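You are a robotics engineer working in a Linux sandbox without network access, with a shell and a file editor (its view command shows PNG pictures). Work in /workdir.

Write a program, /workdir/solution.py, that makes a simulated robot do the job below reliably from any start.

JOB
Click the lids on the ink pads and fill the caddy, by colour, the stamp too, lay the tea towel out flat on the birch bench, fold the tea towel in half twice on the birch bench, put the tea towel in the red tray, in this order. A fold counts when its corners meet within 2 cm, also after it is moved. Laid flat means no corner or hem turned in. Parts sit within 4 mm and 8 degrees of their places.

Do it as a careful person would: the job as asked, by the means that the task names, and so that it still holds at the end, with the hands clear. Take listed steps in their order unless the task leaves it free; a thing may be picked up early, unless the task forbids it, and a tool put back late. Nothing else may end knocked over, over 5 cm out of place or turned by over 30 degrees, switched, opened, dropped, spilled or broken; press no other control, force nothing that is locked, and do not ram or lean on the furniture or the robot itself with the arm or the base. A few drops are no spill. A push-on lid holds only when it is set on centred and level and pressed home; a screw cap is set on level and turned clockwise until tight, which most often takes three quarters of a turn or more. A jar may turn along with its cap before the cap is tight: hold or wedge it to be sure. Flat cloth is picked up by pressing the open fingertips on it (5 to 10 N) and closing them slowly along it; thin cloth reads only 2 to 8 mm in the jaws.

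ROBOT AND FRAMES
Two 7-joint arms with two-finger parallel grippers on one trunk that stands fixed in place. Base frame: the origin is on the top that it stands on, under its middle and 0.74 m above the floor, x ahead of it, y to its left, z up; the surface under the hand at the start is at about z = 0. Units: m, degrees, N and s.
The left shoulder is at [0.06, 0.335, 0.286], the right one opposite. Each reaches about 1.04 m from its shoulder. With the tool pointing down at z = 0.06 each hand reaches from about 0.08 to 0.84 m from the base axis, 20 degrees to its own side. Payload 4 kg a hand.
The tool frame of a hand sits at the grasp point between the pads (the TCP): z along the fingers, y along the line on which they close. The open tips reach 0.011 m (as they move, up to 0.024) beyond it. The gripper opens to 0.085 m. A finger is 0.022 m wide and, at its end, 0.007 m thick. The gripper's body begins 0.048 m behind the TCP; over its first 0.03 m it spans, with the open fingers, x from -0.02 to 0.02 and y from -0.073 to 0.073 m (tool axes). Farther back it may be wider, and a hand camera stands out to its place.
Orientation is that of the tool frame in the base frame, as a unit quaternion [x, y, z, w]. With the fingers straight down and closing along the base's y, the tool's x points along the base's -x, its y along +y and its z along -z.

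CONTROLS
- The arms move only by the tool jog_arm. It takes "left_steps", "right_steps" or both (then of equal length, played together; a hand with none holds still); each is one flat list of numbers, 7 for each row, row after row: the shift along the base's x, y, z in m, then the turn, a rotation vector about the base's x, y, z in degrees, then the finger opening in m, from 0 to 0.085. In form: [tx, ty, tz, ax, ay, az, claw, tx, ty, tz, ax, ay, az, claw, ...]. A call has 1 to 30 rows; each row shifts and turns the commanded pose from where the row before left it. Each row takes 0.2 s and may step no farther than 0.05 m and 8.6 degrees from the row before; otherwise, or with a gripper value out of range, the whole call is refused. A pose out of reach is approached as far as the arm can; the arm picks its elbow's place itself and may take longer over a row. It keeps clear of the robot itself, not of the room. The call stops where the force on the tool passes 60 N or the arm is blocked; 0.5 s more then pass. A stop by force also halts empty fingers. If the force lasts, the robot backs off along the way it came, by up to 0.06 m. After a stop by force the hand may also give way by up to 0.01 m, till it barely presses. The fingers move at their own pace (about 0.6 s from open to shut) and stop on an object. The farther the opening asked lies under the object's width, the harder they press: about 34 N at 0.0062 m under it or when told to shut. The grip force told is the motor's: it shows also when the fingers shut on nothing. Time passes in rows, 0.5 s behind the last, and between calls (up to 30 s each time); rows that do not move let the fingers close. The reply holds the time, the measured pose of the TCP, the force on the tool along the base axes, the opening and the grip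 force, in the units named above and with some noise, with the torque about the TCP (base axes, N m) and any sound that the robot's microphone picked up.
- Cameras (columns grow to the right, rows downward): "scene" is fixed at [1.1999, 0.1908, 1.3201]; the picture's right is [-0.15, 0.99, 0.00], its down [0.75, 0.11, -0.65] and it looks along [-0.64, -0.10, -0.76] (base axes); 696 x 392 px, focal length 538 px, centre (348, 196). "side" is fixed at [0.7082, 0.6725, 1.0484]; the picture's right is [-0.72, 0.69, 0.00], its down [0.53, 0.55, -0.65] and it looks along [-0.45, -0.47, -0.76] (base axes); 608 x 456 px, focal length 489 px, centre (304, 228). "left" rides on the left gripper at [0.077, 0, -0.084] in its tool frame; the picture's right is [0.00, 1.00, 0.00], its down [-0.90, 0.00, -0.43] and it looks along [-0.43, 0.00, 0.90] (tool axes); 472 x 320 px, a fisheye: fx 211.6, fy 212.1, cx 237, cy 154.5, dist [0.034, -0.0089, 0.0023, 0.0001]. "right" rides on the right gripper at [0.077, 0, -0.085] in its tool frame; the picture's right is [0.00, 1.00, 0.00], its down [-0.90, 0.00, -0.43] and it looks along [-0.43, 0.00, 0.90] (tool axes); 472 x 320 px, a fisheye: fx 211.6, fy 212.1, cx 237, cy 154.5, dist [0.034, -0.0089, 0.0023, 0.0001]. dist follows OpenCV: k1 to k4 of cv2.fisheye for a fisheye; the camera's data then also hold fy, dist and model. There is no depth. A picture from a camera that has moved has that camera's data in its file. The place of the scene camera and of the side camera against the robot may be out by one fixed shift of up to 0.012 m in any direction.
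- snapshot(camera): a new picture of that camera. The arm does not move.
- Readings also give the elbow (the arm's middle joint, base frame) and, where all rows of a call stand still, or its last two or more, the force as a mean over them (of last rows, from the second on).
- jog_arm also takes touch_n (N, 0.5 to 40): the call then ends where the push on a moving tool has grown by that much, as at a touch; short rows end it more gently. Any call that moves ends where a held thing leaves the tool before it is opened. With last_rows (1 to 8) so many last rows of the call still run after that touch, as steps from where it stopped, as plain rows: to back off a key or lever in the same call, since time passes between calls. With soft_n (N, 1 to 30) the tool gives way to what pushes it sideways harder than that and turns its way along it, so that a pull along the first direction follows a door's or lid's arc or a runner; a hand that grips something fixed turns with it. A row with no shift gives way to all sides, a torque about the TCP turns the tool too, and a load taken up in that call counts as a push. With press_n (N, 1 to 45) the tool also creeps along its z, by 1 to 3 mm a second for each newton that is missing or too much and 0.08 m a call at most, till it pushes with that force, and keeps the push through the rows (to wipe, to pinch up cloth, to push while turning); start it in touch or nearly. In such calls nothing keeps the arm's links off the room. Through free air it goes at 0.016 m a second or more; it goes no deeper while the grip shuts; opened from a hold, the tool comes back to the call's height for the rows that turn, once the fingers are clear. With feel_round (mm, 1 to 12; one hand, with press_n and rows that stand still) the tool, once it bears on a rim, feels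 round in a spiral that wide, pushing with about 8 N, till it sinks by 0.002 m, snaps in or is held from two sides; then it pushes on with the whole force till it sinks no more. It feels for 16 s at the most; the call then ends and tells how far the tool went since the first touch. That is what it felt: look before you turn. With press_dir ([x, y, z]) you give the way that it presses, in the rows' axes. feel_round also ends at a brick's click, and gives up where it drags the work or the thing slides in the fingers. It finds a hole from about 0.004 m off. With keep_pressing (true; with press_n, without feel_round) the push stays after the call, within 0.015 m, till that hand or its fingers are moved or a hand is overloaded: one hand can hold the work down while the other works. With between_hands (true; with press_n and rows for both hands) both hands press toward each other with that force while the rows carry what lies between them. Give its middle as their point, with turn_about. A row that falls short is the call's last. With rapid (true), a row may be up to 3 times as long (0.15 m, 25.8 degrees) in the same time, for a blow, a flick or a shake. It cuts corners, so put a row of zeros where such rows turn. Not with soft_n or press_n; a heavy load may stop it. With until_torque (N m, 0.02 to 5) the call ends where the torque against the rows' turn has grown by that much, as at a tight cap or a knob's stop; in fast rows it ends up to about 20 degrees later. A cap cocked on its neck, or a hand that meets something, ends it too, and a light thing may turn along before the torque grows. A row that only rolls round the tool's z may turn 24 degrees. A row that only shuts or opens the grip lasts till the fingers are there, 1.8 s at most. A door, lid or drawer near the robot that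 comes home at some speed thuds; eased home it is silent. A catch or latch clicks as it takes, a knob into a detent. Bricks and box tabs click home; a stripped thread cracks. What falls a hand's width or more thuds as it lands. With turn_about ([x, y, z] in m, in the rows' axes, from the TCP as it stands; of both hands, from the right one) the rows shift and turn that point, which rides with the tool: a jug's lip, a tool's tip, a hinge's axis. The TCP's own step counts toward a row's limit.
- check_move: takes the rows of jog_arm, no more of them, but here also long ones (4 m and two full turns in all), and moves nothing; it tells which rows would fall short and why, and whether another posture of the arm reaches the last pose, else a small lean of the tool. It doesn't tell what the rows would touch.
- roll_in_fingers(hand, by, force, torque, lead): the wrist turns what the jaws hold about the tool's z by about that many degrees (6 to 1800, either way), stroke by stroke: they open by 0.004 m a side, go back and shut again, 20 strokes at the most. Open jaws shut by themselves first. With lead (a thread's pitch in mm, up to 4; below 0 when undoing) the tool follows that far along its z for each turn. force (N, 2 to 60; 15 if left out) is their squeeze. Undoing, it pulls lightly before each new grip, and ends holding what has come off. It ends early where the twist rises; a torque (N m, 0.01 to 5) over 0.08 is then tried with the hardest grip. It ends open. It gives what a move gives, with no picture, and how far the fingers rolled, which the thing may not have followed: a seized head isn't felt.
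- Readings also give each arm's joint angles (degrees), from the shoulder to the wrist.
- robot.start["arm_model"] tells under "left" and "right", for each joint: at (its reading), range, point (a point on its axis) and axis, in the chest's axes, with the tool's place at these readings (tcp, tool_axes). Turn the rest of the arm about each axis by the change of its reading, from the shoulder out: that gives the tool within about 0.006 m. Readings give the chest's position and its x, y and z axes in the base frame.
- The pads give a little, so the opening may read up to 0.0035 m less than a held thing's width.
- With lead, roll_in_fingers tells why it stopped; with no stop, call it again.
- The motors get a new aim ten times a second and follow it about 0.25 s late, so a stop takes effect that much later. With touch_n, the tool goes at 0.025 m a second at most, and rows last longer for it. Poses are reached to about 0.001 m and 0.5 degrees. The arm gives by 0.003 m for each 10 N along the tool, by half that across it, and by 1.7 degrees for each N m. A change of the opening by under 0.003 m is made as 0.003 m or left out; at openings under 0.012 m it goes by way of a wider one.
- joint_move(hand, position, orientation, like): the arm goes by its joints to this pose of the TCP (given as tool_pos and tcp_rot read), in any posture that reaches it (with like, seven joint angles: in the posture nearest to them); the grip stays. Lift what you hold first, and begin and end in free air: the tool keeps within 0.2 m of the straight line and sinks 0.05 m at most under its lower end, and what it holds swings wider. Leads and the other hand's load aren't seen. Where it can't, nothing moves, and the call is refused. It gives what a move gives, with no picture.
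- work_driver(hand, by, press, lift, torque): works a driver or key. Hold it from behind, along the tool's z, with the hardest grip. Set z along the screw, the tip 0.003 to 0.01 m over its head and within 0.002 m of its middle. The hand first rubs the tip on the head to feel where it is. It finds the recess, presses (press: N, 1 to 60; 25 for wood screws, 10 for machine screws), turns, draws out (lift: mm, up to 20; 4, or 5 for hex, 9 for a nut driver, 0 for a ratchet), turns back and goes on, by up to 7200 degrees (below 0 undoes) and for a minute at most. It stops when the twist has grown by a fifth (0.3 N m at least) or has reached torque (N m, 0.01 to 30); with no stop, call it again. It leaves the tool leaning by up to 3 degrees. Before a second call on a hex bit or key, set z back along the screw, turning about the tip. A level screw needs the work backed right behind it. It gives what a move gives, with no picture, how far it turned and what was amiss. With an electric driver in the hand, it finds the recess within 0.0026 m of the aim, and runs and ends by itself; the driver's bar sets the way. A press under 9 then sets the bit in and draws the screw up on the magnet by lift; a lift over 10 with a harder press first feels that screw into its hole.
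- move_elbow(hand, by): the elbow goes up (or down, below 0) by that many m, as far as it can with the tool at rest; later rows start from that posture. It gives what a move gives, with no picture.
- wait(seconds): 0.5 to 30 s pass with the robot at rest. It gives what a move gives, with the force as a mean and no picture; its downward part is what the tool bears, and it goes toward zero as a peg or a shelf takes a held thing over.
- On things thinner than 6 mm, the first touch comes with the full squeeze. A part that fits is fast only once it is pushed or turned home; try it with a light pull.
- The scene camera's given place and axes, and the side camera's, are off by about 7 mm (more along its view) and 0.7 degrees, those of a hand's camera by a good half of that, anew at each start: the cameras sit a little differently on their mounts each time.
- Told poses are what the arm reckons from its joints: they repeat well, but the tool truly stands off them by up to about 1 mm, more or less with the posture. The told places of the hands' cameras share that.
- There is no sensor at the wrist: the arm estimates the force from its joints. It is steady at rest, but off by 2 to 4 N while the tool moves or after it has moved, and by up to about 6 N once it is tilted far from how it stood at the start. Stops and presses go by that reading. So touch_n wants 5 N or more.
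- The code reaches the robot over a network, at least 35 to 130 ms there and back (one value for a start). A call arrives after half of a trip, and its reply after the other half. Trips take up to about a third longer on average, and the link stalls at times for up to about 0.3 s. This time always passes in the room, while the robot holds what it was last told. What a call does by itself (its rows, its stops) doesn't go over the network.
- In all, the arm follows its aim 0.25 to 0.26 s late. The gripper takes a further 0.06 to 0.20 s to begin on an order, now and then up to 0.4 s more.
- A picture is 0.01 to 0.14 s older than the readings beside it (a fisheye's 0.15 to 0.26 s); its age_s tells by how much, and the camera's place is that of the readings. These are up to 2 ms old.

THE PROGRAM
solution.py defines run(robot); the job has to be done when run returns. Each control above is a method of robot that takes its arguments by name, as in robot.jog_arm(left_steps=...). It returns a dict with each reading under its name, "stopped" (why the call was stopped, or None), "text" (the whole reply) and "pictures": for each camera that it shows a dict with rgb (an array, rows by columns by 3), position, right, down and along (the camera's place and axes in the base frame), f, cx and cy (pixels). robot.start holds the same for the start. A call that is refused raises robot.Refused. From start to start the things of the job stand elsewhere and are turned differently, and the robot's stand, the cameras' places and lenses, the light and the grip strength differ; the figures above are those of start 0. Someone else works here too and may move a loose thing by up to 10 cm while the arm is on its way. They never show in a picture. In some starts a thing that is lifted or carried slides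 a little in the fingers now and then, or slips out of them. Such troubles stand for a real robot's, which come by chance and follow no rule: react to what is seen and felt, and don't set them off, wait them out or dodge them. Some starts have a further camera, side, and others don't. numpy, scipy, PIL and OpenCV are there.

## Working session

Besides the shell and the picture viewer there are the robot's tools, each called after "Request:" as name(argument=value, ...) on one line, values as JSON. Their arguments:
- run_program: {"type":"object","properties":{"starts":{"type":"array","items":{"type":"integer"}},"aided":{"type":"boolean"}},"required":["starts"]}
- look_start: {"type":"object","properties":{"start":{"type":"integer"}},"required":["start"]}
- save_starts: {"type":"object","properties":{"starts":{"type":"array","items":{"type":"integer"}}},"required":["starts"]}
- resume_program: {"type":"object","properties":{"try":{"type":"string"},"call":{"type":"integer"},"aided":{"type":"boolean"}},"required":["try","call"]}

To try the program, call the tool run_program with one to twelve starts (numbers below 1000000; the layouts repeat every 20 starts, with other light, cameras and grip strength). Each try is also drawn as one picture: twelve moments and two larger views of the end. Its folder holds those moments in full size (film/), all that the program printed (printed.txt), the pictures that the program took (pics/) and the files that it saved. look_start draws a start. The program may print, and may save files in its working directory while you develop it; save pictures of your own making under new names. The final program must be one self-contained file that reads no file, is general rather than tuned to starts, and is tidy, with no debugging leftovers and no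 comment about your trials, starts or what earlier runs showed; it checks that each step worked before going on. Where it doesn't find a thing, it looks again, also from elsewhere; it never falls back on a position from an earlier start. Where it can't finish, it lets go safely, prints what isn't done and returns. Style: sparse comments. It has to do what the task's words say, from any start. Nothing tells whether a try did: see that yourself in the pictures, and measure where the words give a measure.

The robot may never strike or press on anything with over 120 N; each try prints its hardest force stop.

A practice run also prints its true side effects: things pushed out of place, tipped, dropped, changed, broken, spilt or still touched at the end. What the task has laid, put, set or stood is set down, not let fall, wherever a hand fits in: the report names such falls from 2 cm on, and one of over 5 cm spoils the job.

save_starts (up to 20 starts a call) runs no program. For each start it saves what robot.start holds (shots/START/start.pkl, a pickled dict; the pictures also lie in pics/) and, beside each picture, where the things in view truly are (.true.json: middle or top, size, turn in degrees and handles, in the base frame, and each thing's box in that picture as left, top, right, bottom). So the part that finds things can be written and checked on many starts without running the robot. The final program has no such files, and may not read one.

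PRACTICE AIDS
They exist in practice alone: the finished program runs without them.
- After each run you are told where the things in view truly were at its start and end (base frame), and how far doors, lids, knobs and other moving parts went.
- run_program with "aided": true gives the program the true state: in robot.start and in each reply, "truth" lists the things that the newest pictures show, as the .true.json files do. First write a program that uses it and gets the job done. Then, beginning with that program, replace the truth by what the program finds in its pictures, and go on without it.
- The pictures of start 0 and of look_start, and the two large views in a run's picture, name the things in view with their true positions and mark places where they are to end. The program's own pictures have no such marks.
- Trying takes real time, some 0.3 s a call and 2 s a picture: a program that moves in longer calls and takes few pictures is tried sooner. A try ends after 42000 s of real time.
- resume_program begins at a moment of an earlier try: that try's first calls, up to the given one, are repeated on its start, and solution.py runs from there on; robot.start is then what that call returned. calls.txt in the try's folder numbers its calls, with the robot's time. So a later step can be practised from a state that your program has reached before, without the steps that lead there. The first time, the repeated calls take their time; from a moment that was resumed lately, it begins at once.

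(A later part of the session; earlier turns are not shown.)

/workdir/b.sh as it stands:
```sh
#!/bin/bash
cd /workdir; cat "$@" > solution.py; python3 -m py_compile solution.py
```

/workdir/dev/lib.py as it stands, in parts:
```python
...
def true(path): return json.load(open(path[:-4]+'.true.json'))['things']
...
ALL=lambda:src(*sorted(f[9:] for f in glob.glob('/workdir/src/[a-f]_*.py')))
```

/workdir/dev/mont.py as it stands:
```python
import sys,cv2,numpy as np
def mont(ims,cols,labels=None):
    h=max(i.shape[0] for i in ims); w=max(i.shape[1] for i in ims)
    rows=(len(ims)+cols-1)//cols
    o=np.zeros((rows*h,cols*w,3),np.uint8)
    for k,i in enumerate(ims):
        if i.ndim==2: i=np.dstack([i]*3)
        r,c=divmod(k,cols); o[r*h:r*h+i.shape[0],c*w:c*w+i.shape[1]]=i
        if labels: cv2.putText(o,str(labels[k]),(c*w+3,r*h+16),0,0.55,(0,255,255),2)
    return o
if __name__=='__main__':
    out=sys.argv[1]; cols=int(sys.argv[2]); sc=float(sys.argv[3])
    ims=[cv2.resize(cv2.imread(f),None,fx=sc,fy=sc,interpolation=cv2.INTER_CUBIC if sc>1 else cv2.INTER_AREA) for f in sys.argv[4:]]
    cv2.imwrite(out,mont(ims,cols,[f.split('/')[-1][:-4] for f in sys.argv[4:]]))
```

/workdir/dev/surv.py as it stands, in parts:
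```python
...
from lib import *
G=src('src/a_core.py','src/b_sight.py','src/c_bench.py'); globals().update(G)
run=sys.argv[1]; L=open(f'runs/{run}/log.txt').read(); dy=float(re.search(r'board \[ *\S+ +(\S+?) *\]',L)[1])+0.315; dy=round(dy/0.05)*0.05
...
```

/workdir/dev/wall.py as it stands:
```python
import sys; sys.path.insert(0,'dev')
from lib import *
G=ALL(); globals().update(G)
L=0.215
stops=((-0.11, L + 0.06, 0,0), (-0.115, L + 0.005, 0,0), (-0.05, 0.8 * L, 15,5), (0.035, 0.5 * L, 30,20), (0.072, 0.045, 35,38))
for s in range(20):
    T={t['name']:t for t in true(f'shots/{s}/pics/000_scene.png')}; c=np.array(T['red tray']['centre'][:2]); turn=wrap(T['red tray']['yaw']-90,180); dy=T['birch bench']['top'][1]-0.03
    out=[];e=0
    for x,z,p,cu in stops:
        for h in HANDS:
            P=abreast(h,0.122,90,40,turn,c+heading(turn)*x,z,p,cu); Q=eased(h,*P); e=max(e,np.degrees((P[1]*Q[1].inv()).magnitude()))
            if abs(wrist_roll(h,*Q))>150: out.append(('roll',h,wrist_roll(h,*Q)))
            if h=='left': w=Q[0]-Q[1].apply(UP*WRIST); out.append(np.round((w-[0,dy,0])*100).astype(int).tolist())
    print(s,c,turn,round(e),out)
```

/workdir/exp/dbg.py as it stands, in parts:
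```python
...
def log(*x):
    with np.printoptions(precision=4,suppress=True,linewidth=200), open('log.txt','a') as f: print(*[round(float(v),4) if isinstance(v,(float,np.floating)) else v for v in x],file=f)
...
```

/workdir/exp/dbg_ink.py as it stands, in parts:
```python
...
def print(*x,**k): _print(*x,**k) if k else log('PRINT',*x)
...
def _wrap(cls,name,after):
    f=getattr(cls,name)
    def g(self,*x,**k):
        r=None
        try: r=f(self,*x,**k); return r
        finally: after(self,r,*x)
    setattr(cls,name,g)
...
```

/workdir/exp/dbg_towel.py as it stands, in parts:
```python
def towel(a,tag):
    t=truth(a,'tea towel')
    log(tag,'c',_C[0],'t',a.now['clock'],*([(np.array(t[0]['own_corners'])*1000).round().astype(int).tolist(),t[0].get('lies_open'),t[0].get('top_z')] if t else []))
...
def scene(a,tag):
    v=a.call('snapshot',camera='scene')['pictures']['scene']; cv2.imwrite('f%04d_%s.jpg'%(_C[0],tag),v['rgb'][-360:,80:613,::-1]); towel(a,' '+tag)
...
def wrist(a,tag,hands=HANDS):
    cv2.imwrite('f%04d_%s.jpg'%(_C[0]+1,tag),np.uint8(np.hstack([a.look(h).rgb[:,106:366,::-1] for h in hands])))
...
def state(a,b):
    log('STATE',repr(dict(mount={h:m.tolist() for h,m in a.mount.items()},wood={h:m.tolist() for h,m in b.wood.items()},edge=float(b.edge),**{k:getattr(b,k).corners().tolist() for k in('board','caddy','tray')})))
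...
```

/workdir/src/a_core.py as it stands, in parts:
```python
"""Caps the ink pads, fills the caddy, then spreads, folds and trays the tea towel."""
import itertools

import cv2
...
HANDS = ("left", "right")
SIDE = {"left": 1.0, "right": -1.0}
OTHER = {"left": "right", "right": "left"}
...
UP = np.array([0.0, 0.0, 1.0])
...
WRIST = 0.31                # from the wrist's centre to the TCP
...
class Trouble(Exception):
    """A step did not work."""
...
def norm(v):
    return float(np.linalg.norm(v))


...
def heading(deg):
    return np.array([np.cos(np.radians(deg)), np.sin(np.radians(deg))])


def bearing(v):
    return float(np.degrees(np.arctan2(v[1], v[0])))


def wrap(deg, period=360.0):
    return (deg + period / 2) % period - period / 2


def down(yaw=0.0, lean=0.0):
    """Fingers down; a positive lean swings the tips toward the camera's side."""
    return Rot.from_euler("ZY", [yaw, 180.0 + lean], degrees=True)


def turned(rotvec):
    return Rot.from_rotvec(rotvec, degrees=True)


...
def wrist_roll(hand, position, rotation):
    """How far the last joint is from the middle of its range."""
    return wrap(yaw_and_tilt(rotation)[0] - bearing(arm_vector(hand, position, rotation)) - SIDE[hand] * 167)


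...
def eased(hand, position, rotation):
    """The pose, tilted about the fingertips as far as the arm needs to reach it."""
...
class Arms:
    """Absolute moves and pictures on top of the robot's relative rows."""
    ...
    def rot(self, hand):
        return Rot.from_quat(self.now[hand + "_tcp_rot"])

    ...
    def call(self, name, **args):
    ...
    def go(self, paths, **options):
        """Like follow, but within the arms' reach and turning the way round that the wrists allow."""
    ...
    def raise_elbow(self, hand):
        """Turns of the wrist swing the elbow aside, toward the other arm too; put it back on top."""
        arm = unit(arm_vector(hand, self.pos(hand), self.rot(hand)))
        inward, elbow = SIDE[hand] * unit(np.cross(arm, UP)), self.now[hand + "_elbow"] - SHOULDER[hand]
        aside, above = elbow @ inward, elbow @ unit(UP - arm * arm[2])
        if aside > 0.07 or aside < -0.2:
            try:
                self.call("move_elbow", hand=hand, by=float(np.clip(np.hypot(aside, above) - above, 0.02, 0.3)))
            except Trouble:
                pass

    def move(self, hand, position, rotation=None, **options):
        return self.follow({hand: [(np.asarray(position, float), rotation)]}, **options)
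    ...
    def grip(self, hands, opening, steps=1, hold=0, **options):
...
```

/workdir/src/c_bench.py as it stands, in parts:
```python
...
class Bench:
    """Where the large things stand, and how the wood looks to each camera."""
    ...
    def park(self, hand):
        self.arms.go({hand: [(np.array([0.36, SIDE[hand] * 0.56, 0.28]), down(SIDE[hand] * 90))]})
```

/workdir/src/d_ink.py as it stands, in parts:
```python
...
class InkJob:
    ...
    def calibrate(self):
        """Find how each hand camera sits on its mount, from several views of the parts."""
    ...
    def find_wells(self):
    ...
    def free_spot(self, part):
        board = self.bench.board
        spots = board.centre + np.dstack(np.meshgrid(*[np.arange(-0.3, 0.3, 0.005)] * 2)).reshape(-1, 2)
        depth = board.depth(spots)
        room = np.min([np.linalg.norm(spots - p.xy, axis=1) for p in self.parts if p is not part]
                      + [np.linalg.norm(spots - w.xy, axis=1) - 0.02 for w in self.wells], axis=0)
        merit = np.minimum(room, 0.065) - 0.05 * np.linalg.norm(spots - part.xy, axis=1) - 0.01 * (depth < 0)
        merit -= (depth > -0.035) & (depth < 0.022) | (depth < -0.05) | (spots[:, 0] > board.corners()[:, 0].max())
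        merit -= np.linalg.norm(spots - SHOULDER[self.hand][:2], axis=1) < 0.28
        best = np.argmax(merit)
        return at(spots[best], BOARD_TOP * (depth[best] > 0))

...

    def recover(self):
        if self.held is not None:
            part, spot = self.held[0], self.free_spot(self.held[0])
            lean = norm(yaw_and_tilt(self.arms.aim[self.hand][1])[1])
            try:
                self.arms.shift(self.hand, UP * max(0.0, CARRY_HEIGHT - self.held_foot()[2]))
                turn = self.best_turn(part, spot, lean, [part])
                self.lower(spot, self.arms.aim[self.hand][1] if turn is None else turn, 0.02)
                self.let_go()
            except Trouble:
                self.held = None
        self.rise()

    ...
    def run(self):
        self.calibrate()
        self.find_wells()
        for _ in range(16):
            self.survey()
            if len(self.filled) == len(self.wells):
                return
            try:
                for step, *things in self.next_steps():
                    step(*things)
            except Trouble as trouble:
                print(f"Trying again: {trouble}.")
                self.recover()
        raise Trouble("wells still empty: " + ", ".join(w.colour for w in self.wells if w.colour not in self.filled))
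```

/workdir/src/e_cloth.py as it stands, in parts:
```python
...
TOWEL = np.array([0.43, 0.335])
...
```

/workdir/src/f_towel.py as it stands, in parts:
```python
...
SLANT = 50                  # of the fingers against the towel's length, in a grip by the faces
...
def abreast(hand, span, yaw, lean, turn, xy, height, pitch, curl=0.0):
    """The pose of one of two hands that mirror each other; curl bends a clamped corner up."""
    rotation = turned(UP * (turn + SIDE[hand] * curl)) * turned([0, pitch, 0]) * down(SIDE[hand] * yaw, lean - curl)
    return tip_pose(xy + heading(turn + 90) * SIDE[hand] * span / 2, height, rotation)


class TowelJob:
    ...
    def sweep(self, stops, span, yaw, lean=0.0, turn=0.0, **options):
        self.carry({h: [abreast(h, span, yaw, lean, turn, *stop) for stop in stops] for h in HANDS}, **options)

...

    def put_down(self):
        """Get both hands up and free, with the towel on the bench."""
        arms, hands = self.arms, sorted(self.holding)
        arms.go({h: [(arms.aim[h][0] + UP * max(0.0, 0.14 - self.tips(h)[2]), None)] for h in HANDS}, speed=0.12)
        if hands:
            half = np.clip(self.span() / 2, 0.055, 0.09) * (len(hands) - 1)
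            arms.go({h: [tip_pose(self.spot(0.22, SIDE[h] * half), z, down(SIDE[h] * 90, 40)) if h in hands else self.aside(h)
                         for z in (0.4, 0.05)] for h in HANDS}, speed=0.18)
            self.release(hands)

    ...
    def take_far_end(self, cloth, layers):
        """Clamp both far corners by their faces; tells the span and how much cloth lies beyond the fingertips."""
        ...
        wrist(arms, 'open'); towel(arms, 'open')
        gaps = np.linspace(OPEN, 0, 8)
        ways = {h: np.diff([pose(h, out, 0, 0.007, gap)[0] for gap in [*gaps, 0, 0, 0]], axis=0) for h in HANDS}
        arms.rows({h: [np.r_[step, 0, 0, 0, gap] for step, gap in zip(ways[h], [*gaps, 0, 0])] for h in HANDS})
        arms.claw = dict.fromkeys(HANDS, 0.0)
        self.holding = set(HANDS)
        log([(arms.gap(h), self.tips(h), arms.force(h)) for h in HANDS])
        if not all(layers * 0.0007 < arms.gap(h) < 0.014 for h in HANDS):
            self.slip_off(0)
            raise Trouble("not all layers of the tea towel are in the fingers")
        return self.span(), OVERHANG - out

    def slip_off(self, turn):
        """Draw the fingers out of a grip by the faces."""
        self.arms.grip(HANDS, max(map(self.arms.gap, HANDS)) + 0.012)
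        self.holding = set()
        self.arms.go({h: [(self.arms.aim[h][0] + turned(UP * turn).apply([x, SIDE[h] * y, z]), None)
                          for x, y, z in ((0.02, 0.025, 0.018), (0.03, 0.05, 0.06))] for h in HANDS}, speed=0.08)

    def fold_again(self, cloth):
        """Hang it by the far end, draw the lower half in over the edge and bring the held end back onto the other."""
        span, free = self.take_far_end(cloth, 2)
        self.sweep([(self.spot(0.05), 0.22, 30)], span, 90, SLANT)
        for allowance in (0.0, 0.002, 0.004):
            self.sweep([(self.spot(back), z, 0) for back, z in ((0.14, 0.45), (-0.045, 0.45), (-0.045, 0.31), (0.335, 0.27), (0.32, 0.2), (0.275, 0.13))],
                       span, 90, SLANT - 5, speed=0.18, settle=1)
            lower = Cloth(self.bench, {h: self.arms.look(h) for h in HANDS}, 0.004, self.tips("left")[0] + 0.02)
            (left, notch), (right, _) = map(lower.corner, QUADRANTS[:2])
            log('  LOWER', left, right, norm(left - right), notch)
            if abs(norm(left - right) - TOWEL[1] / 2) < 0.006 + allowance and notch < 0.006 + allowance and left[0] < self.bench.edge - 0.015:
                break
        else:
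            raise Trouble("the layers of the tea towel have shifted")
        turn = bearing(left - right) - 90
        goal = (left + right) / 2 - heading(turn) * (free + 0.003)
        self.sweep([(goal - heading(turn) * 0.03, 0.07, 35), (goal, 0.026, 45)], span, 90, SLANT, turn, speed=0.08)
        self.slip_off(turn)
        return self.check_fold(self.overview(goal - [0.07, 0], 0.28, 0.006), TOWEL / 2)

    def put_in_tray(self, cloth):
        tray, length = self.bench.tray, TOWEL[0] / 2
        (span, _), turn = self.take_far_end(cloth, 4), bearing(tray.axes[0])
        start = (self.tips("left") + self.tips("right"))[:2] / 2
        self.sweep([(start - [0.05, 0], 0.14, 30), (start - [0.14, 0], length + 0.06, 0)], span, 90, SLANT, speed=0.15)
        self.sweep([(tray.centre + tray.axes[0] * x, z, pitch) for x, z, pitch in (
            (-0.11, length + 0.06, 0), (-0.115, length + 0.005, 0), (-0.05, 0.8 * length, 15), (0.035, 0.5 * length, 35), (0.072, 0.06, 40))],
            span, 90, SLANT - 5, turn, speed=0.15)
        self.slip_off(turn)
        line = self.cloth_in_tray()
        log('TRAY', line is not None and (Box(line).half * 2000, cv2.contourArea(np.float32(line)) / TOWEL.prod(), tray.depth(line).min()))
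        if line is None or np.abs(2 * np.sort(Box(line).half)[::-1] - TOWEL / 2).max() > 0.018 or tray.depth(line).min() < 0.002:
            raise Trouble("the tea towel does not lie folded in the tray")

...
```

View /workdir/tmp/a.png

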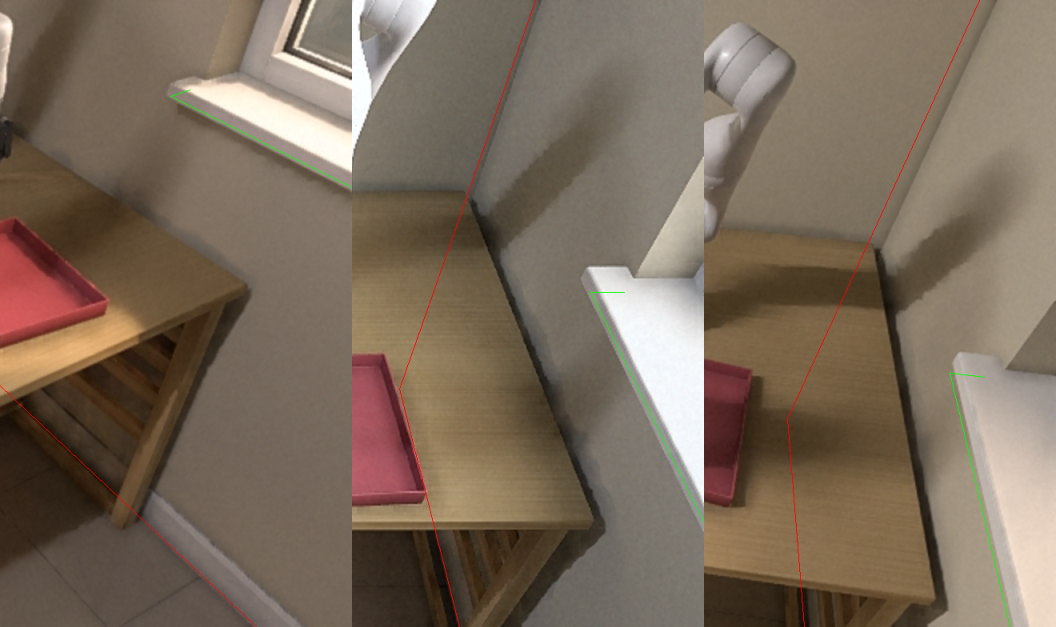

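```bash
cd /workdir && python3 - <<'EOF'
s=open('src/f_towel.py').read()
s=s.replace('''    """The pose of one of two hands that mirror each other; curl bends a clamped corner up."""
    rotation = turned(UP * (turn + SIDE[hand] * curl)) *''','''    """The pose of one of two hands that mirror each other; curl stands the left one up, away from the wall."""
    curl *= hand == "left"
    rotation = turned(UP * (turn + curl)) *''')
old=s[s.index("    def slip_off("):s.index("    def fold_again(")]
s=s.replace(old,'''    def slip_off(self):
        """Draw the fingers out of a grip by the faces."""
        arms = self.arms
        arms.grip(HANDS, max(map(arms.gap, HANDS)) + 0.012)
        self.holding = set()
        arms.go({h: [(arms.aim[h][0] - arms.rot(h).apply(UP * back) + UP * z, None) for back, z in ((0.037, 0.0), (0.05, 0.04))]
                 for h in HANDS}, speed=0.08)

''')
s=s.replace("self.slip_off(turn)","self.slip_off()").replace("self.slip_off(0)","self.slip_off()")
s=s.replace('''        self.sweep([(tray.centre + tray.axes[0] * x, z, pitch) for x, z, pitch in (
            (-0.11, length + 0.06, 0), (-0.115, length + 0.005, 0), (-0.05, 0.8 * length, 15), (0.035, 0.5 * length, 35), (0.072, 0.06, 40))],
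            span, 90, SLANT - 5, turn, speed=0.15)''','''        self.sweep([(tray.centre + tray.axes[0] * x, *rest) for x, *rest in (
            (-0.11, length + 0.06, 0, 10), (-0.115, length + 0.005, 0, 10), (-0.05, 0.8 * length, 15, 12),
            (0.035, 0.5 * length, 35, 25), (0.072, 0.06, 40, 35))], span, 90, SLANT - 5, turn, speed=0.15)
        wrist(self.arms, 'tray'); towel(self.arms, 'tray')''')
open('src/f_towel.py','w').write(s)
s=open('src/c_bench.py').read()
s=s.replace('''        self.arms.go({hand: [(np.array([0.36, SIDE[hand] * 0.56, 0.28]), down(SIDE[hand] * 90))]})''','''        out = max(0.35, SIDE[hand] * self.board.centre[1] + 0.245)
        self.arms.go({hand: [(np.array([0.36, SIDE[hand] * out, 0.28]), down(SIDE[hand] * 90))]})''')
open('src/c_bench.py','w').write(s)
s=open('src/d_ink.py').read()
s=s.replace('''                      + [np.linalg.norm(spots - w.xy, axis=1) - 0.02 for w in self.wells], axis=0)''','''                      + [np.linalg.norm(spots - w.xy, axis=1) - 0.02 for w in self.wells], axis=0)''')
EOF
sed -i 's/^stops=.*/stops=((-0.11, L + 0.06, 0,10), (-0.115, L + 0.005, 0,10), (-0.05, 0.8 * L, 15,12), (0.035, 0.5 * L, 35,25), (0.072, 0.06, 40,35))/; s/90,40,turn/90,45,turn/' dev/wall.py; python3 dev/wall.py | sed 's/, /,/g'
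```

```text
0 [0.301 0.362] -9.0 6 [[20,63,55],[19,63,49],[32,62,44],[49,58,36],[55,56,31]]
1 [0.386 0.328] -3.0 3 [[26,58,55],[25,58,49],[38,58,44],[55,56,36],[61,55,31]]
2 [0.371 0.36 ] 10.0 3 [[19,58,55],[18,58,49],[31,61,44],[48,62,36],[54,62,31]]
3 [0.341 0.373] 14.0 4 [[14,58,55],[14,58,49],[26,62,44],[43,64,36],[49,65,31]]
4 [0.37  0.279] -5.0 5 [[25,59,55],[24,59,49],[38,58,44],[54,56,36],[60,54,31]]
5 [0.329 0.324] -5.0 5 [[21,58,55],[20,59,49],[33,58,44],[50,55,36],[56,53,31]]
6 [0.298 0.336] 18.0 0 [[8,53,55],[8,53,49],[20,57,44],[37,61,36],[43,62,31]]
7 [0.368 0.417] -13.0 3 [[28,69,55],[28,69,49],[41,67,44],[57,62,36],[63,59,31]]
8 [0.378 0.36 ] 12.0 6 [[19,57,55],[18,57,49],[31,60,44],[47,63,36],[54,63,31]]
9 [0.378 0.4  ] 4.0 1 [[22,64,55],[21,64,49],[34,65,44],[51,65,36],[57,64,31]]
10 [0.327 0.335] -24.0 15 [[30,62,55],[29,62,49],[41,57,44],[56,49,36],[61,46,31]]
11 [0.353 0.378] -6.0 3 [[24,64,55],[23,64,49],[36,63,44],[53,60,36],[59,58,31]]
12 [0.4   0.393] 3.0 2 [[24,63,55],[24,63,49],[37,65,44],[54,64,36],[60,63,31]]
13 [0.382 0.357] 6.0 0 [[21,59,55],[21,59,49],[34,61,44],[51,61,36],[57,61,31]]
14 [0.328 0.369] -14.0 7 [[25,65,55],[24,65,49],[37,62,44],[53,57,36],[59,54,31]]
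15 [0.351 0.345] 28.0 18 [[11,50,55],[10,50,49],[22,56,44],[37,63,36],[43,65,31]]
16 [0.36  0.333] 6.0 2 [[19,57,55],[19,57,49],[32,58,44],[48,59,36],[55,58,31]]
17 [0.353 0.325] -9.0 5 [[25,59,55],[25,59,49],[38,58,44],[54,54,36],[60,52,31]]
18 [0.348 0.373] 4.0 2 [[19,61,55],[18,61,49],[31,62,44],[48,62,36],[54,62,31]]
19 [0.348 0.33 ] -17.0 8 [[28,61,55],[28,61,49],[41,58,44],[56,52,36],[62,49,31]]
```

```bash
cd /workdir && python3 - <<'EOF'
s=open('src/f_towel.py').read()
s=s.replace("turned([0, pitch, 0]) * down(SIDE[hand] * yaw, lean - curl)","turned([0, pitch - curl / 4, 0]) * down(SIDE[hand] * yaw, lean - curl)")
s=s.replace("self.take_far_end(cloth, 4), bearing(tray.axes[0])","self.take_far_end(cloth, 4), 0.85 * bearing(tray.axes[0])")
s=s.replace("(tray.centre + tray.axes[0] * x, *rest)","(tray.centre + heading(turn) * x, *rest)")
open('src/f_towel.py','w').write(s)
EOF
cat > dev/wall.py <<'EOF'
import sys; sys.path.insert(0,'dev')
from lib import *
G=ALL(); globals().update(G)
def pts(gap):
    y,z=gap/2,0.0235
    F=np.array([(0.011,y+0.008,z),(0.012,y+0.016,z-0.034),(0.016,y+0.031,z-0.042),(0.021,0.07,-0.075),(0.04,0.04,-0.11),(0.045,0.045,-0.3)])
    F=np.concatenate([np.linspace(a,b,8) for a,b in zip(F,F[1:])])
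    return np.array([(i*x,j*w,d) for x,w,d in F for i in(-1,0,1) for j in(-1,0,1)]+list(itertools.product((0.06,0.1),(-0.045,0.045),(-0.08,-0.12))))
L=0.215
stops=((-0.11, L + 0.06, 0,10), (-0.115, L + 0.005, 0,10), (-0.05, 0.8 * L, 15,12), (0.035, 0.5 * L, 35,25), (0.072, 0.06, 40,35))
for s in range(20):
    T={t['name']:t for t in true(f'shots/{s}/pics/000_scene.png')}; c=np.array(T['red tray']['centre'][:2]); tt=wrap(T['red tray']['yaw']-90,180); dy=T['birch bench']['top'][1]-0.03
    out=[];e=[];turn=0.85*tt;cl=[]
    for x,z,p,cu in stops:
        for h in HANDS:
            P=abreast(h,0.122,90,45,turn,c+heading(turn)*x,z,p,cu); Q=eased(h,*P); e.append(round(np.degrees((P[1]*Q[1].inv()).magnitude())))
            if abs(wrist_roll(h,*Q))>150: out.append(('roll',h,wrist_roll(h,*Q)))
            if h=='left': w=Q[0]-Q[1].apply(UP*(WRIST+0.05*(x>0.07))); out.append(round((w[1]-dy)*100))
            if x>0.07:
                W=Q[0]+Q[1].apply(pts(0.02)); o=np.abs((W[:,:2]-c)@np.array([heading(tt),heading(tt+90)]).T)-[0.138,0.111]
                cl.append(round(1000*np.hypot(np.abs(o.max(1)),np.maximum(W[:,2]-0.035,0)).min()))
    print(s,tt,e[::2],e[1::2],out,cl)
EOF
python3 dev/wall.py | sed 's/, /,/g'
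```

```text
0 -9.0 [0,0,0,0,0] [0,4,6,4,2] [63,63,61,57,56] [33,15]
1 -3.0 [0,0,0,0,0] [0,3,1,0,0] [58,58,58,55,55] [34,15]
2 10.0 [0,0,0,0,0] [0,0,0,0,1] [58,58,60,60,61] [36,14]
3 14.0 [0,0,0,0,0] [0,0,0,0,2] [58,58,61,62,64] [37,14]
4 -5.0 [0,0,0,0,0] [0,5,3,0,0] [59,59,58,55,54] [34,15]
5 -5.0 [0,0,0,0,0] [0,5,4,0,0] [58,58,58,54,54] [34,15]
6 18.0 [0,0,0,0,0] [0,1,0,0,0] [53,53,57,59,61] [37,13]
7 -13.0 [0,0,0,0,0] [0,1,2,0,0] [69,69,67,62,60] [32,15]
8 12.0 [0,0,0,0,0] [0,0,0,0,4] [58,58,60,61,62] [37,14]
9 4.0 [0,0,0,0,0] [0,0,0,0,1] [64,64,65,63,64] [35,14]
10 -24.0 [0,0,0,0,0] [0,3,9,12,12] [62,62,58,51,48] [31,15]
11 -6.0 [0,0,0,0,0] [0,3,2,0,0] [64,64,63,59,59] [33,15]
12 3.0 [0,0,0,0,0] [0,0,0,0,2] [63,63,64,63,63] [35,14]
13 6.0 [0,0,0,0,0] [0,1,0,0,0] [59,59,60,60,60] [35,14]
14 -14.0 [0,0,0,0,0] [0,3,6,5,4] [64,64,62,57,55] [32,16]
15 28.0 [0,0,0,0,0] [0,0,0,4,13] [51,51,56,60,63] [37,18]
16 6.0 [0,0,0,0,0] [0,2,0,0,0] [57,57,58,57,58] [35,14]
17 -9.0 [0,0,0,0,0] [0,5,5,0,0] [59,59,58,53,53] [33,15]
18 4.0 [0,0,0,0,0] [0,2,0,0,0] [61,61,62,61,61] [35,14]
19 -17.0 [0,0,0,0,0] [0,4,7,6,5] [61,61,58,52,50] [32,15]
```

```bash
cd /workdir && cat > src/g_run.py <<'EOF'


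# ---------------------------------------------------------------- the whole job

def run(robot):
    arms, job = Arms(robot), None
    undone = "the caddy is not filled and the tea towel is not spread, folded or in the tray"
    try:
        bench = Bench(arms)
        ink = job = InkJob(arms, bench)
        ink.calibrate()
        ink.find_wells()
        ink.run()
        undone = "the tea towel is not folded in the tray"
        job = TowelJob(arms, bench)
        job.run()
        undone, job = "the caddy is no longer full", ink
        bench.park(OTHER[ink.hand])
        ink.run()
        print("The caddy is filled and the tea towel lies folded in the tray.")
    except Exception as trouble:
        print(f"Not done: {undone} ({trouble}).")
        if job is not None:
            with contextlib.suppress(Trouble):
                job.put_down()
EOF
python3 - <<'EOF'
s=open('src/a_core.py').read()
s=s.replace("import itertools\n","import contextlib\nimport itertools\n")
s=s.replace('''            try:
                self.call("move_elbow", hand=hand, by=float(np.clip(np.hypot(aside, above) - above, 0.02, 0.3)))
            except Trouble:
                pass
''','''            with contextlib.suppress(Trouble):
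                self.call("move_elbow", hand=hand, by=float(np.clip(np.hypot(aside, above) - above, 0.02, 0.3)))
''')
open('src/a_core.py','w').write(s)
s=open('src/d_ink.py').read()
s=s.replace("        self.calibrate()\n        self.find_wells()\n","").replace("recover(","put_down(")
open('src/d_ink.py','w').write(s)
EOF
cat > exp/r_all.py <<'EOF'

_wrap(InkJob,'find_wells',lambda s,r:s.bench.caddy and state(s.arms,s.bench))
_wrap(InkJob,'run',lambda s,r:log('INKDONE',_C[0],s.arms.now['clock'],'snaps',s.arms.snaps,'rt %.0f'%(_tm.time()-_T0)))
_wrap(TowelJob,'spread',lambda s,r:log('SPREAD',r is not None,_C[0],s.arms.now['clock']))
_wrap(TowelJob,'lay_out',lambda s,r:scene(s.arms,'laid'))
_wrap(TowelJob,'stretch',lambda s,r,m:scene(s.arms,'taut'))
_wrap(Cloth,'shape',lambda s,r:r and log('  shape',np.round(r[0]*1000),round(r[1]*1000,1),round(s.area/TOWEL.prod(),3)))
_pd=TowelJob.put_down
def _put_down(s):
    scene(s.arms,'trouble')
    if _tm.time()-_T0>LIMIT: raise Trouble('debug time limit')
    _pd(s)
TowelJob.put_down=_put_down
LIMIT=3600
EOF
cat > ba.sh <<'EOF'
#!/bin/bash
cd /workdir; ./b.sh src/*.py exp/dbg.py exp/dbg_ink.py exp/dbg_towel.py exp/r_all.py
EOF
chmod +x ba.sh; ./ba.sh; nproc
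```

```text
2
```

Request:
run_program(starts=[0,1,4,7,10,15], aided=true)

```text
start 0: the program ran to its end; ended at 938 s after 499 calls; force stops 0; side effects: towel is still touched; picture: runs/047_start0/film.png
truly, at the start (base frame, m): round ink pad middle [0.352, -0.387, 0.02], turned 90.0 degrees; round ink pad middle [0.413, -0.222, 0.02], turned -4.0 degrees; round ink pad middle [0.511, -0.285, 0.02], turned -11.0 degrees; round ink pad middle [0.349, -0.221, 0.02], turned -155.0 degrees; star stamp middle [0.41, -0.331, 0.031], turned 76.0 degrees; ink pad lid middle [0.472, -0.229, 0.014], turned 96.0 degrees; ink pad lid middle [0.418, -0.428, 0.014], turned -73.0 degrees; ink pad lid middle [0.352, -0.315, 0.014], turned -90.0 degrees; ink pad lid middle [0.523, -0.5, 0.008], turned -140.0 degrees; tea towel middle [0.275, 0.039, 0.023], its own corners [[0.381, 0.094, 0.001], [0.293, 0.033, 0.001], [0.182, 0.112, 0.001], [0.245, 0.072, 0.019]], 17% lying open; birch bench top [0.165, 0.03, 0.0], turned 90.0 degrees; towel tray top [0.301, 0.362, 0.004], turned 81.0 degrees; red tray middle [0.301, 0.362, 0.018], turned 81.0 degrees; ink board middle [0.36, -0.315, 0.003], turned 90.0 degrees; ink caddy middle [0.258, -0.315, 0.013], turned 90.0 degrees
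truly, at the end (base frame, m): round ink pad middle [0.286, -0.348, 0.026], turned 99.0 degrees; round ink pad middle [0.286, -0.281, 0.026], turned 26.0 degrees; round ink pad middle [0.232, -0.381, 0.026], turned 60.0 degrees; round ink pad middle [0.231, -0.248, 0.026], turned -165.0 degrees; star stamp middle [0.231, -0.313, 0.037], turned 75.0 degrees; ink pad lid middle [0.286, -0.348, 0.04], turned 106.0 degrees; ink pad lid middle [0.286, -0.281, 0.04], turned 16.0 degrees; ink pad lid middle [0.232, -0.381, 0.04], turned -32.0 degrees; ink pad lid middle [0.231, -0.248, 0.04], turned -149.0 degrees; tea towel middle [0.467, 0.0, 0.012], its own corners [[0.47, 0.231, 0.004], [0.382, 0.086, 0.001], [0.477, -0.275, 0.064], [0.368, -0.054, 0.001]], 37% lying open; birch bench top [0.165, 0.03, 0.0], turned 90.0 degrees; towel tray top [0.301, 0.362, 0.004], turned 81.0 degrees; ink board middle [0.36, -0.315, 0.003], turned 90.0 degrees; ink caddy middle [0.258, -0.314, 0.013], turned 90.0 degrees; red tray middle [0.301, 0.362, 0.018], turned 81.0 degrees; yellow t-shirt middle [0.213, -0.591, 0.028], its own corners (two of the hem, then the upper outer ends) [[0.203, -0.492, 0.002], [0.212, -0.564, 0.001], [0.111, -0.619, 0.001], [0.286, -0.516, 0.001]], the middle of its top edge [0.18, -0.656, 0.003], 22% lying open

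start 1: the program ran to its end; ended at 995 s after 561 calls; force stops 0; side effects: towel is still touched; picture: runs/047_start1/film.png
truly, at the start (base frame, m): round ink pad middle [0.352, -0.387, 0.02], turned 90.0 degrees; round ink pad middle [0.418, -0.243, 0.02], turned 90.0 degrees; round ink pad middle [0.477, -0.273, 0.02], turned -159.0 degrees; round ink pad middle [0.36, -0.199, 0.019], turned -11.0 degrees; star stamp middle [0.418, -0.315, 0.031], turned 90.0 degrees; ink pad lid middle [0.478, -0.195, 0.012], turned -179.0 degrees; ink pad lid middle [0.419, -0.434, 0.012], turned 88.0 degrees; ink pad lid middle [0.352, -0.315, 0.014], turned -90.0 degrees; ink pad lid middle [0.504, -0.419, 0.014], turned -65.0 degrees; tea towel middle [0.296, 0.057, 0.016], its own corners [[0.386, 0.12, 0.001], [0.315, 0.056, 0.001], [0.2, 0.095, 0.002], [0.343, -0.049, 0.001]], 24% lying open; birch bench top [0.165, 0.03, 0.0], turned 90.0 degrees; towel tray top [0.386, 0.328, 0.004], turned 87.0 degrees; ink board middle [0.36, -0.315, 0.003], turned 90.0 degrees; ink caddy middle [0.258, -0.315, 0.013], turned 90.0 degrees; red tray middle [0.386, 0.328, 0.018], turned 87.0 degrees
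truly, at the end (base frame, m): round ink pad middle [0.285, -0.348, 0.026], turned 100.0 degrees; round ink pad middle [0.285, -0.283, 0.026], turned 120.0 degrees; round ink pad middle [0.23, -0.38, 0.026], turned -85.0 degrees; round ink pad middle [0.23, -0.248, 0.026], turned 38.0 degrees; star stamp middle [0.23, -0.314, 0.037], turned 93.0 degrees; ink pad lid middle [0.285, -0.348, 0.04], turned -109.0 degrees; ink pad lid middle [0.285, -0.283, 0.04], turned 177.0 degrees; ink pad lid middle [0.23, -0.38, 0.04], turned -31.0 degrees; ink pad lid middle [0.23, -0.248, 0.04], turned -11.0 degrees; tea towel middle [0.46, -0.018, 0.013], its own corners [[0.346, -0.065, 0.001], [0.487, -0.271, 0.069], [0.31, 0.079, 0.001], [0.49, 0.208, 0.035]], 46% lying open; birch bench top [0.165, 0.03, 0.0], turned 90.0 degrees; towel tray top [0.386, 0.328, 0.004], turned 87.0 degrees; ink board middle [0.36, -0.315, 0.003], turned 90.0 degrees; ink caddy middle [0.257, -0.315, 0.013], turned 90.0 degrees; red tray middle [0.386, 0.328, 0.018], turned 87.0 degrees; yellow t-shirt middle [0.213, -0.593, 0.028], its own corners (two of the hem, then the upper outer ends) [[0.205, -0.497, 0.002], [0.207, -0.563, 0.002], [0.111, -0.619, 0.001], [0.286, -0.516, 0.001]], the middle of its top edge [0.179, -0.657, 0.003], 22% lying open

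start 4: the program ran to its end; ended at 658 s after 355 calls; force stops 0; side effects: none; picture: runs/047_start4/film.png
truly, at the start (base frame, m): round ink pad middle [0.352, -0.437, 0.02], turned 90.0 degrees; round ink pad middle [0.418, -0.293, 0.02], turned 90.0 degrees; round ink pad middle [0.506, -0.357, 0.02], turned 63.0 degrees; round ink pad middle [0.352, -0.293, 0.02], turned 90.0 degrees; star stamp middle [0.418, -0.365, 0.031], turned 90.0 degrees; ink pad lid middle [0.47, -0.268, 0.014], turned 2.0 degrees; ink pad lid middle [0.418, -0.437, 0.014], turned -90.0 degrees; ink pad lid middle [0.352, -0.365, 0.014], turned -90.0 degrees; ink pad lid middle [0.474, -0.474, 0.014], turned 11.0 degrees; tea towel middle [0.389, 0.022, 0.02], its own corners [[0.504, 0.072, 0.001], [0.406, 0.023, 0.001], [0.284, 0.092, 0.001], [0.412, -0.066, 0.001]], 20% lying open; birch bench top [0.165, -0.02, 0.0], turned 90.0 degrees; towel tray top [0.37, 0.279, 0.004], turned 85.0 degrees; ink board middle [0.36, -0.365, 0.003], turned 90.0 degrees; red tray middle [0.37, 0.279, 0.018], turned 85.0 degrees; ink caddy middle [0.258, -0.365, 0.013], turned 90.0 degrees
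truly, at the end (base frame, m): round ink pad middle [0.286, -0.4, 0.026], turned 89.0 degrees; round ink pad middle [0.285, -0.334, 0.026], turned 110.0 degrees; round ink pad middle [0.232, -0.432, 0.026], turned 133.0 degrees; round ink pad middle [0.231, -0.301, 0.026], turned 70.0 degrees; star stamp middle [0.232, -0.367, 0.037], turned 90.0 degrees; ink pad lid middle [0.286, -0.4, 0.04], turned -19.0 degrees; ink pad lid middle [0.285, -0.334, 0.04], turned -70.0 degrees; ink pad lid middle [0.232, -0.432, 0.04], turned -30.0 degrees; ink pad lid middle [0.231, -0.301, 0.04], turned 62.0 degrees; tea towel middle [0.373, 0.28, 0.007], its own corners [[0.492, 0.341, 0.008], [0.492, 0.338, 0.008], [0.49, 0.331, 0.009], [0.485, 0.334, 0.012]], 27% lying open; birch bench top [0.165, -0.02, 0.0], turned 90.0 degrees; towel tray top [0.37, 0.279, 0.004], turned 85.0 degrees; ink board middle [0.36, -0.365, 0.003], turned 90.0 degrees; red tray middle [0.37, 0.279, 0.018], turned 85.0 degrees; ink caddy middle [0.258, -0.366, 0.013], turned 90.0 degrees; yellow t-shirt middle [0.209, -0.62, 0.032], its own corners (two of the hem, then the upper outer ends) [[0.205, -0.541, 0.001], [0.213, -0.613, 0.001], [0.111, -0.669, 0.001], [0.286, -0.565, 0.001]], the middle of its top edge [0.187, -0.704, 0.005], 20% lying open

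start 7: the program ran to its end; ended at 1088 s after 556 calls; force stops 0; side effects: towel is still touched; picture: runs/047_start7/film.png
truly, at the start (base frame, m): round ink pad middle [0.352, -0.387, 0.02], turned 90.0 degrees; round ink pad middle [0.409, -0.227, 0.02], turned 104.0 degrees; round ink pad middle [0.504, -0.31, 0.02], turned -57.0 degrees; round ink pad middle [0.352, -0.243, 0.02], turned 90.0 degrees; star stamp middle [0.418, -0.315, 0.031], turned 90.0 degrees; ink pad lid middle [0.503, -0.251, 0.014], turned -81.0 degrees; ink pad lid middle [0.404, -0.417, 0.014], turned 92.0 degrees; ink pad lid middle [0.353, -0.332, 0.014], turned -111.0 degrees; ink pad lid middle [0.477, -0.433, 0.012], turned 82.0 degrees; tea towel middle [0.311, 0.089, 0.021], its own corners [[0.429, 0.139, 0.001], [0.354, 0.088, 0.001], [0.241, 0.156, 0.001], [0.249, 0.117, 0.033]], 18% lying open; birch bench top [0.165, 0.03, 0.0], turned 90.0 degrees; towel tray top [0.368, 0.417, 0.004], turned 77.0 degrees; ink board middle [0.36, -0.315, 0.003], turned 90.0 degrees; ink caddy middle [0.258, -0.315, 0.013], turned 90.0 degrees; red tray middle [0.368, 0.417, 0.018], turned 77.0 degrees
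truly, at the end (base frame, m): round ink pad middle [0.285, -0.348, 0.026], turned 100.0 degrees; round ink pad middle [0.286, -0.282, 0.026], turned 123.0 degrees; round ink pad middle [0.232, -0.381, 0.026], turned 13.0 degrees; round ink pad middle [0.232, -0.249, 0.026], turned 81.0 degrees; star stamp middle [0.231, -0.315, 0.037], turned 90.0 degrees; ink pad lid middle [0.285, -0.348, 0.04], turned -82.0 degrees; ink pad lid middle [0.286, -0.282, 0.04], turned 122.0 degrees; ink pad lid middle [0.232, -0.381, 0.04], turned -120.0 degrees; ink pad lid middle [0.232, -0.249, 0.04], turned 146.0 degrees; tea towel middle [0.295, -0.03, 0.026], its own corners [[0.478, -0.019, 0.006], [0.43, 0.099, 0.001], [0.279, 0.068, 0.147], [0.276, -0.052, 0.027]], 39% lying open; birch bench top [0.165, 0.03, 0.0], turned 90.0 degrees; towel tray top [0.368, 0.417, 0.004], turned 77.0 degrees; ink caddy middle [0.258, -0.315, 0.013], turned 90.0 degrees; ink board middle [0.36, -0.315, 0.003], turned 90.0 degrees; red tray middle [0.368, 0.417, 0.018], turned 77.0 degrees

start 10: the program ran to its end; ended at 941 s after 554 calls; force stops 0; side effects: towel is still touched; picture: runs/047_start10/film.png
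truly, at the start (base frame, m): round ink pad middle [0.352, -0.387, 0.02], turned 90.0 degrees; round ink pad middle [0.419, -0.282, 0.02], turned -56.0 degrees; round ink pad middle [0.484, -0.315, 0.02], turned 90.0 degrees; round ink pad middle [0.352, -0.243, 0.02], turned 90.0 degrees; star stamp middle [0.427, -0.348, 0.031], turned 144.0 degrees; ink pad lid middle [0.528, -0.218, 0.012], turned -78.0 degrees; ink pad lid middle [0.424, -0.428, 0.014], turned 73.0 degrees; ink pad lid middle [0.352, -0.315, 0.014], turned -90.0 degrees; ink pad lid middle [0.535, -0.376, 0.012], turned 47.0 degrees; tea towel middle [0.267, 0.042, 0.019], its own corners [[0.363, 0.098, 0.001], [0.285, 0.042, 0.001], [0.182, 0.103, 0.001], [0.269, -0.029, 0.001]], 22% lying open; birch bench top [0.165, 0.03, 0.0], turned 90.0 degrees; towel tray top [0.327, 0.335, 0.004], turned 66.0 degrees; red tray middle [0.327, 0.335, 0.018], turned 66.0 degrees; ink board middle [0.36, -0.315, 0.003], turned 90.0 degrees; ink caddy middle [0.258, -0.315, 0.013], turned 90.0 degrees
truly, at the end (base frame, m): round ink pad middle [0.285, -0.351, 0.026], turned 98.0 degrees; round ink pad middle [0.285, -0.284, 0.026], turned -37.0 degrees; round ink pad middle [0.23, -0.382, 0.026], turned 159.0 degrees; round ink pad middle [0.232, -0.25, 0.026], turned 80.0 degrees; star stamp middle [0.23, -0.317, 0.037], turned 143.0 degrees; ink pad lid middle [0.285, -0.351, 0.04], turned -94.0 degrees; ink pad lid middle [0.285, -0.284, 0.04], turned 152.0 degrees; ink pad lid middle [0.23, -0.382, 0.04], turned -21.0 degrees; ink pad lid middle [0.232, -0.25, 0.04], turned 35.0 degrees; tea towel middle [0.463, -0.012, 0.013], its own corners [[0.486, 0.248, 0.071], [0.291, 0.041, 0.004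], [0.484, -0.288, 0.007], [0.41, -0.008, 0.002]], 40% lying open; birch bench top [0.165, 0.03, 0.0], turned 90.0 degrees; towel tray top [0.327, 0.335, 0.004], turned 66.0 degrees; red tray middle [0.327, 0.335, 0.018], turned 66.0 degrees; ink caddy middle [0.257, -0.316, 0.013], turned 89.0 degrees; ink board middle [0.359, -0.318, 0.003], turned 89.0 degrees

start 15: the program ran to its end; ended at 898 s after 597 calls; force stops 0; side effects: none; picture: runs/047_start15/film.png
truly, at the start (base frame, m): round ink pad middle [0.353, -0.373, 0.02], turned 64.0 degrees; round ink pad middle [0.418, -0.243, 0.02], turned 90.0 degrees; round ink pad middle [0.495, -0.302, 0.02], turned -62.0 degrees; round ink pad middle [0.352, -0.213, 0.02], turned 147.0 degrees; star stamp middle [0.418, -0.315, 0.031], turned 90.0 degrees; ink pad lid middle [0.484, -0.243, 0.014], turned -90.0 degrees; ink pad lid middle [0.418, -0.387, 0.014], turned -90.0 degrees; ink pad lid middle [0.352, -0.315, 0.014], turned -90.0 degrees; ink pad lid middle [0.484, -0.387, 0.014], turned -90.0 degrees; tea towel middle [0.31, 0.11, 0.02], its own corners [[0.449, 0.163, 0.001], [0.331, 0.117, 0.001], [0.223, 0.192, 0.001], [0.212, 0.045, 0.016]], 18% lying open; birch bench top [0.165, 0.03, 0.0], turned 90.0 degrees; towel tray top [0.351, 0.345, 0.004], turned 118.0 degrees; ink board middle [0.36, -0.315, 0.003], turned 90.0 degrees; red tray middle [0.351, 0.345, 0.018], turned 118.0 degrees; ink caddy middle [0.258, -0.315, 0.013], turned 90.0 degrees
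truly, at the end (base frame, m): round ink pad middle [0.284, -0.348, 0.026], turned 78.0 degrees; round ink pad middle [0.285, -0.283, 0.026], turned 120.0 degrees; round ink pad middle [0.228, -0.381, 0.026], turned 8.0 degrees; round ink pad middle [0.231, -0.249, 0.026], turned 137.0 degrees; star stamp middle [0.359, -0.313, 0.022], turned 60.0 degrees; ink pad lid middle [0.284, -0.348, 0.04], turned -86.0 degrees; ink pad lid middle [0.285, -0.283, 0.04], turned -61.0 degrees; ink pad lid middle [0.228, -0.381, 0.04], turned 10.0 degrees; ink pad lid middle [0.231, -0.249, 0.04], turned -101.0 degrees; tea towel middle [0.238, 0.069, 0.007], its own corners [[0.458, 0.217, 0.001], [0.208, 0.097, 0.001], [0.082, -0.14, 0.003], [0.116, 0.135, 0.014]], 46% lying open; birch bench top [0.165, 0.03, 0.0], turned 90.0 degrees; towel tray top [0.351, 0.345, 0.004], turned 118.0 degrees; red tray middle [0.351, 0.345, 0.018], turned 118.0 degrees
```

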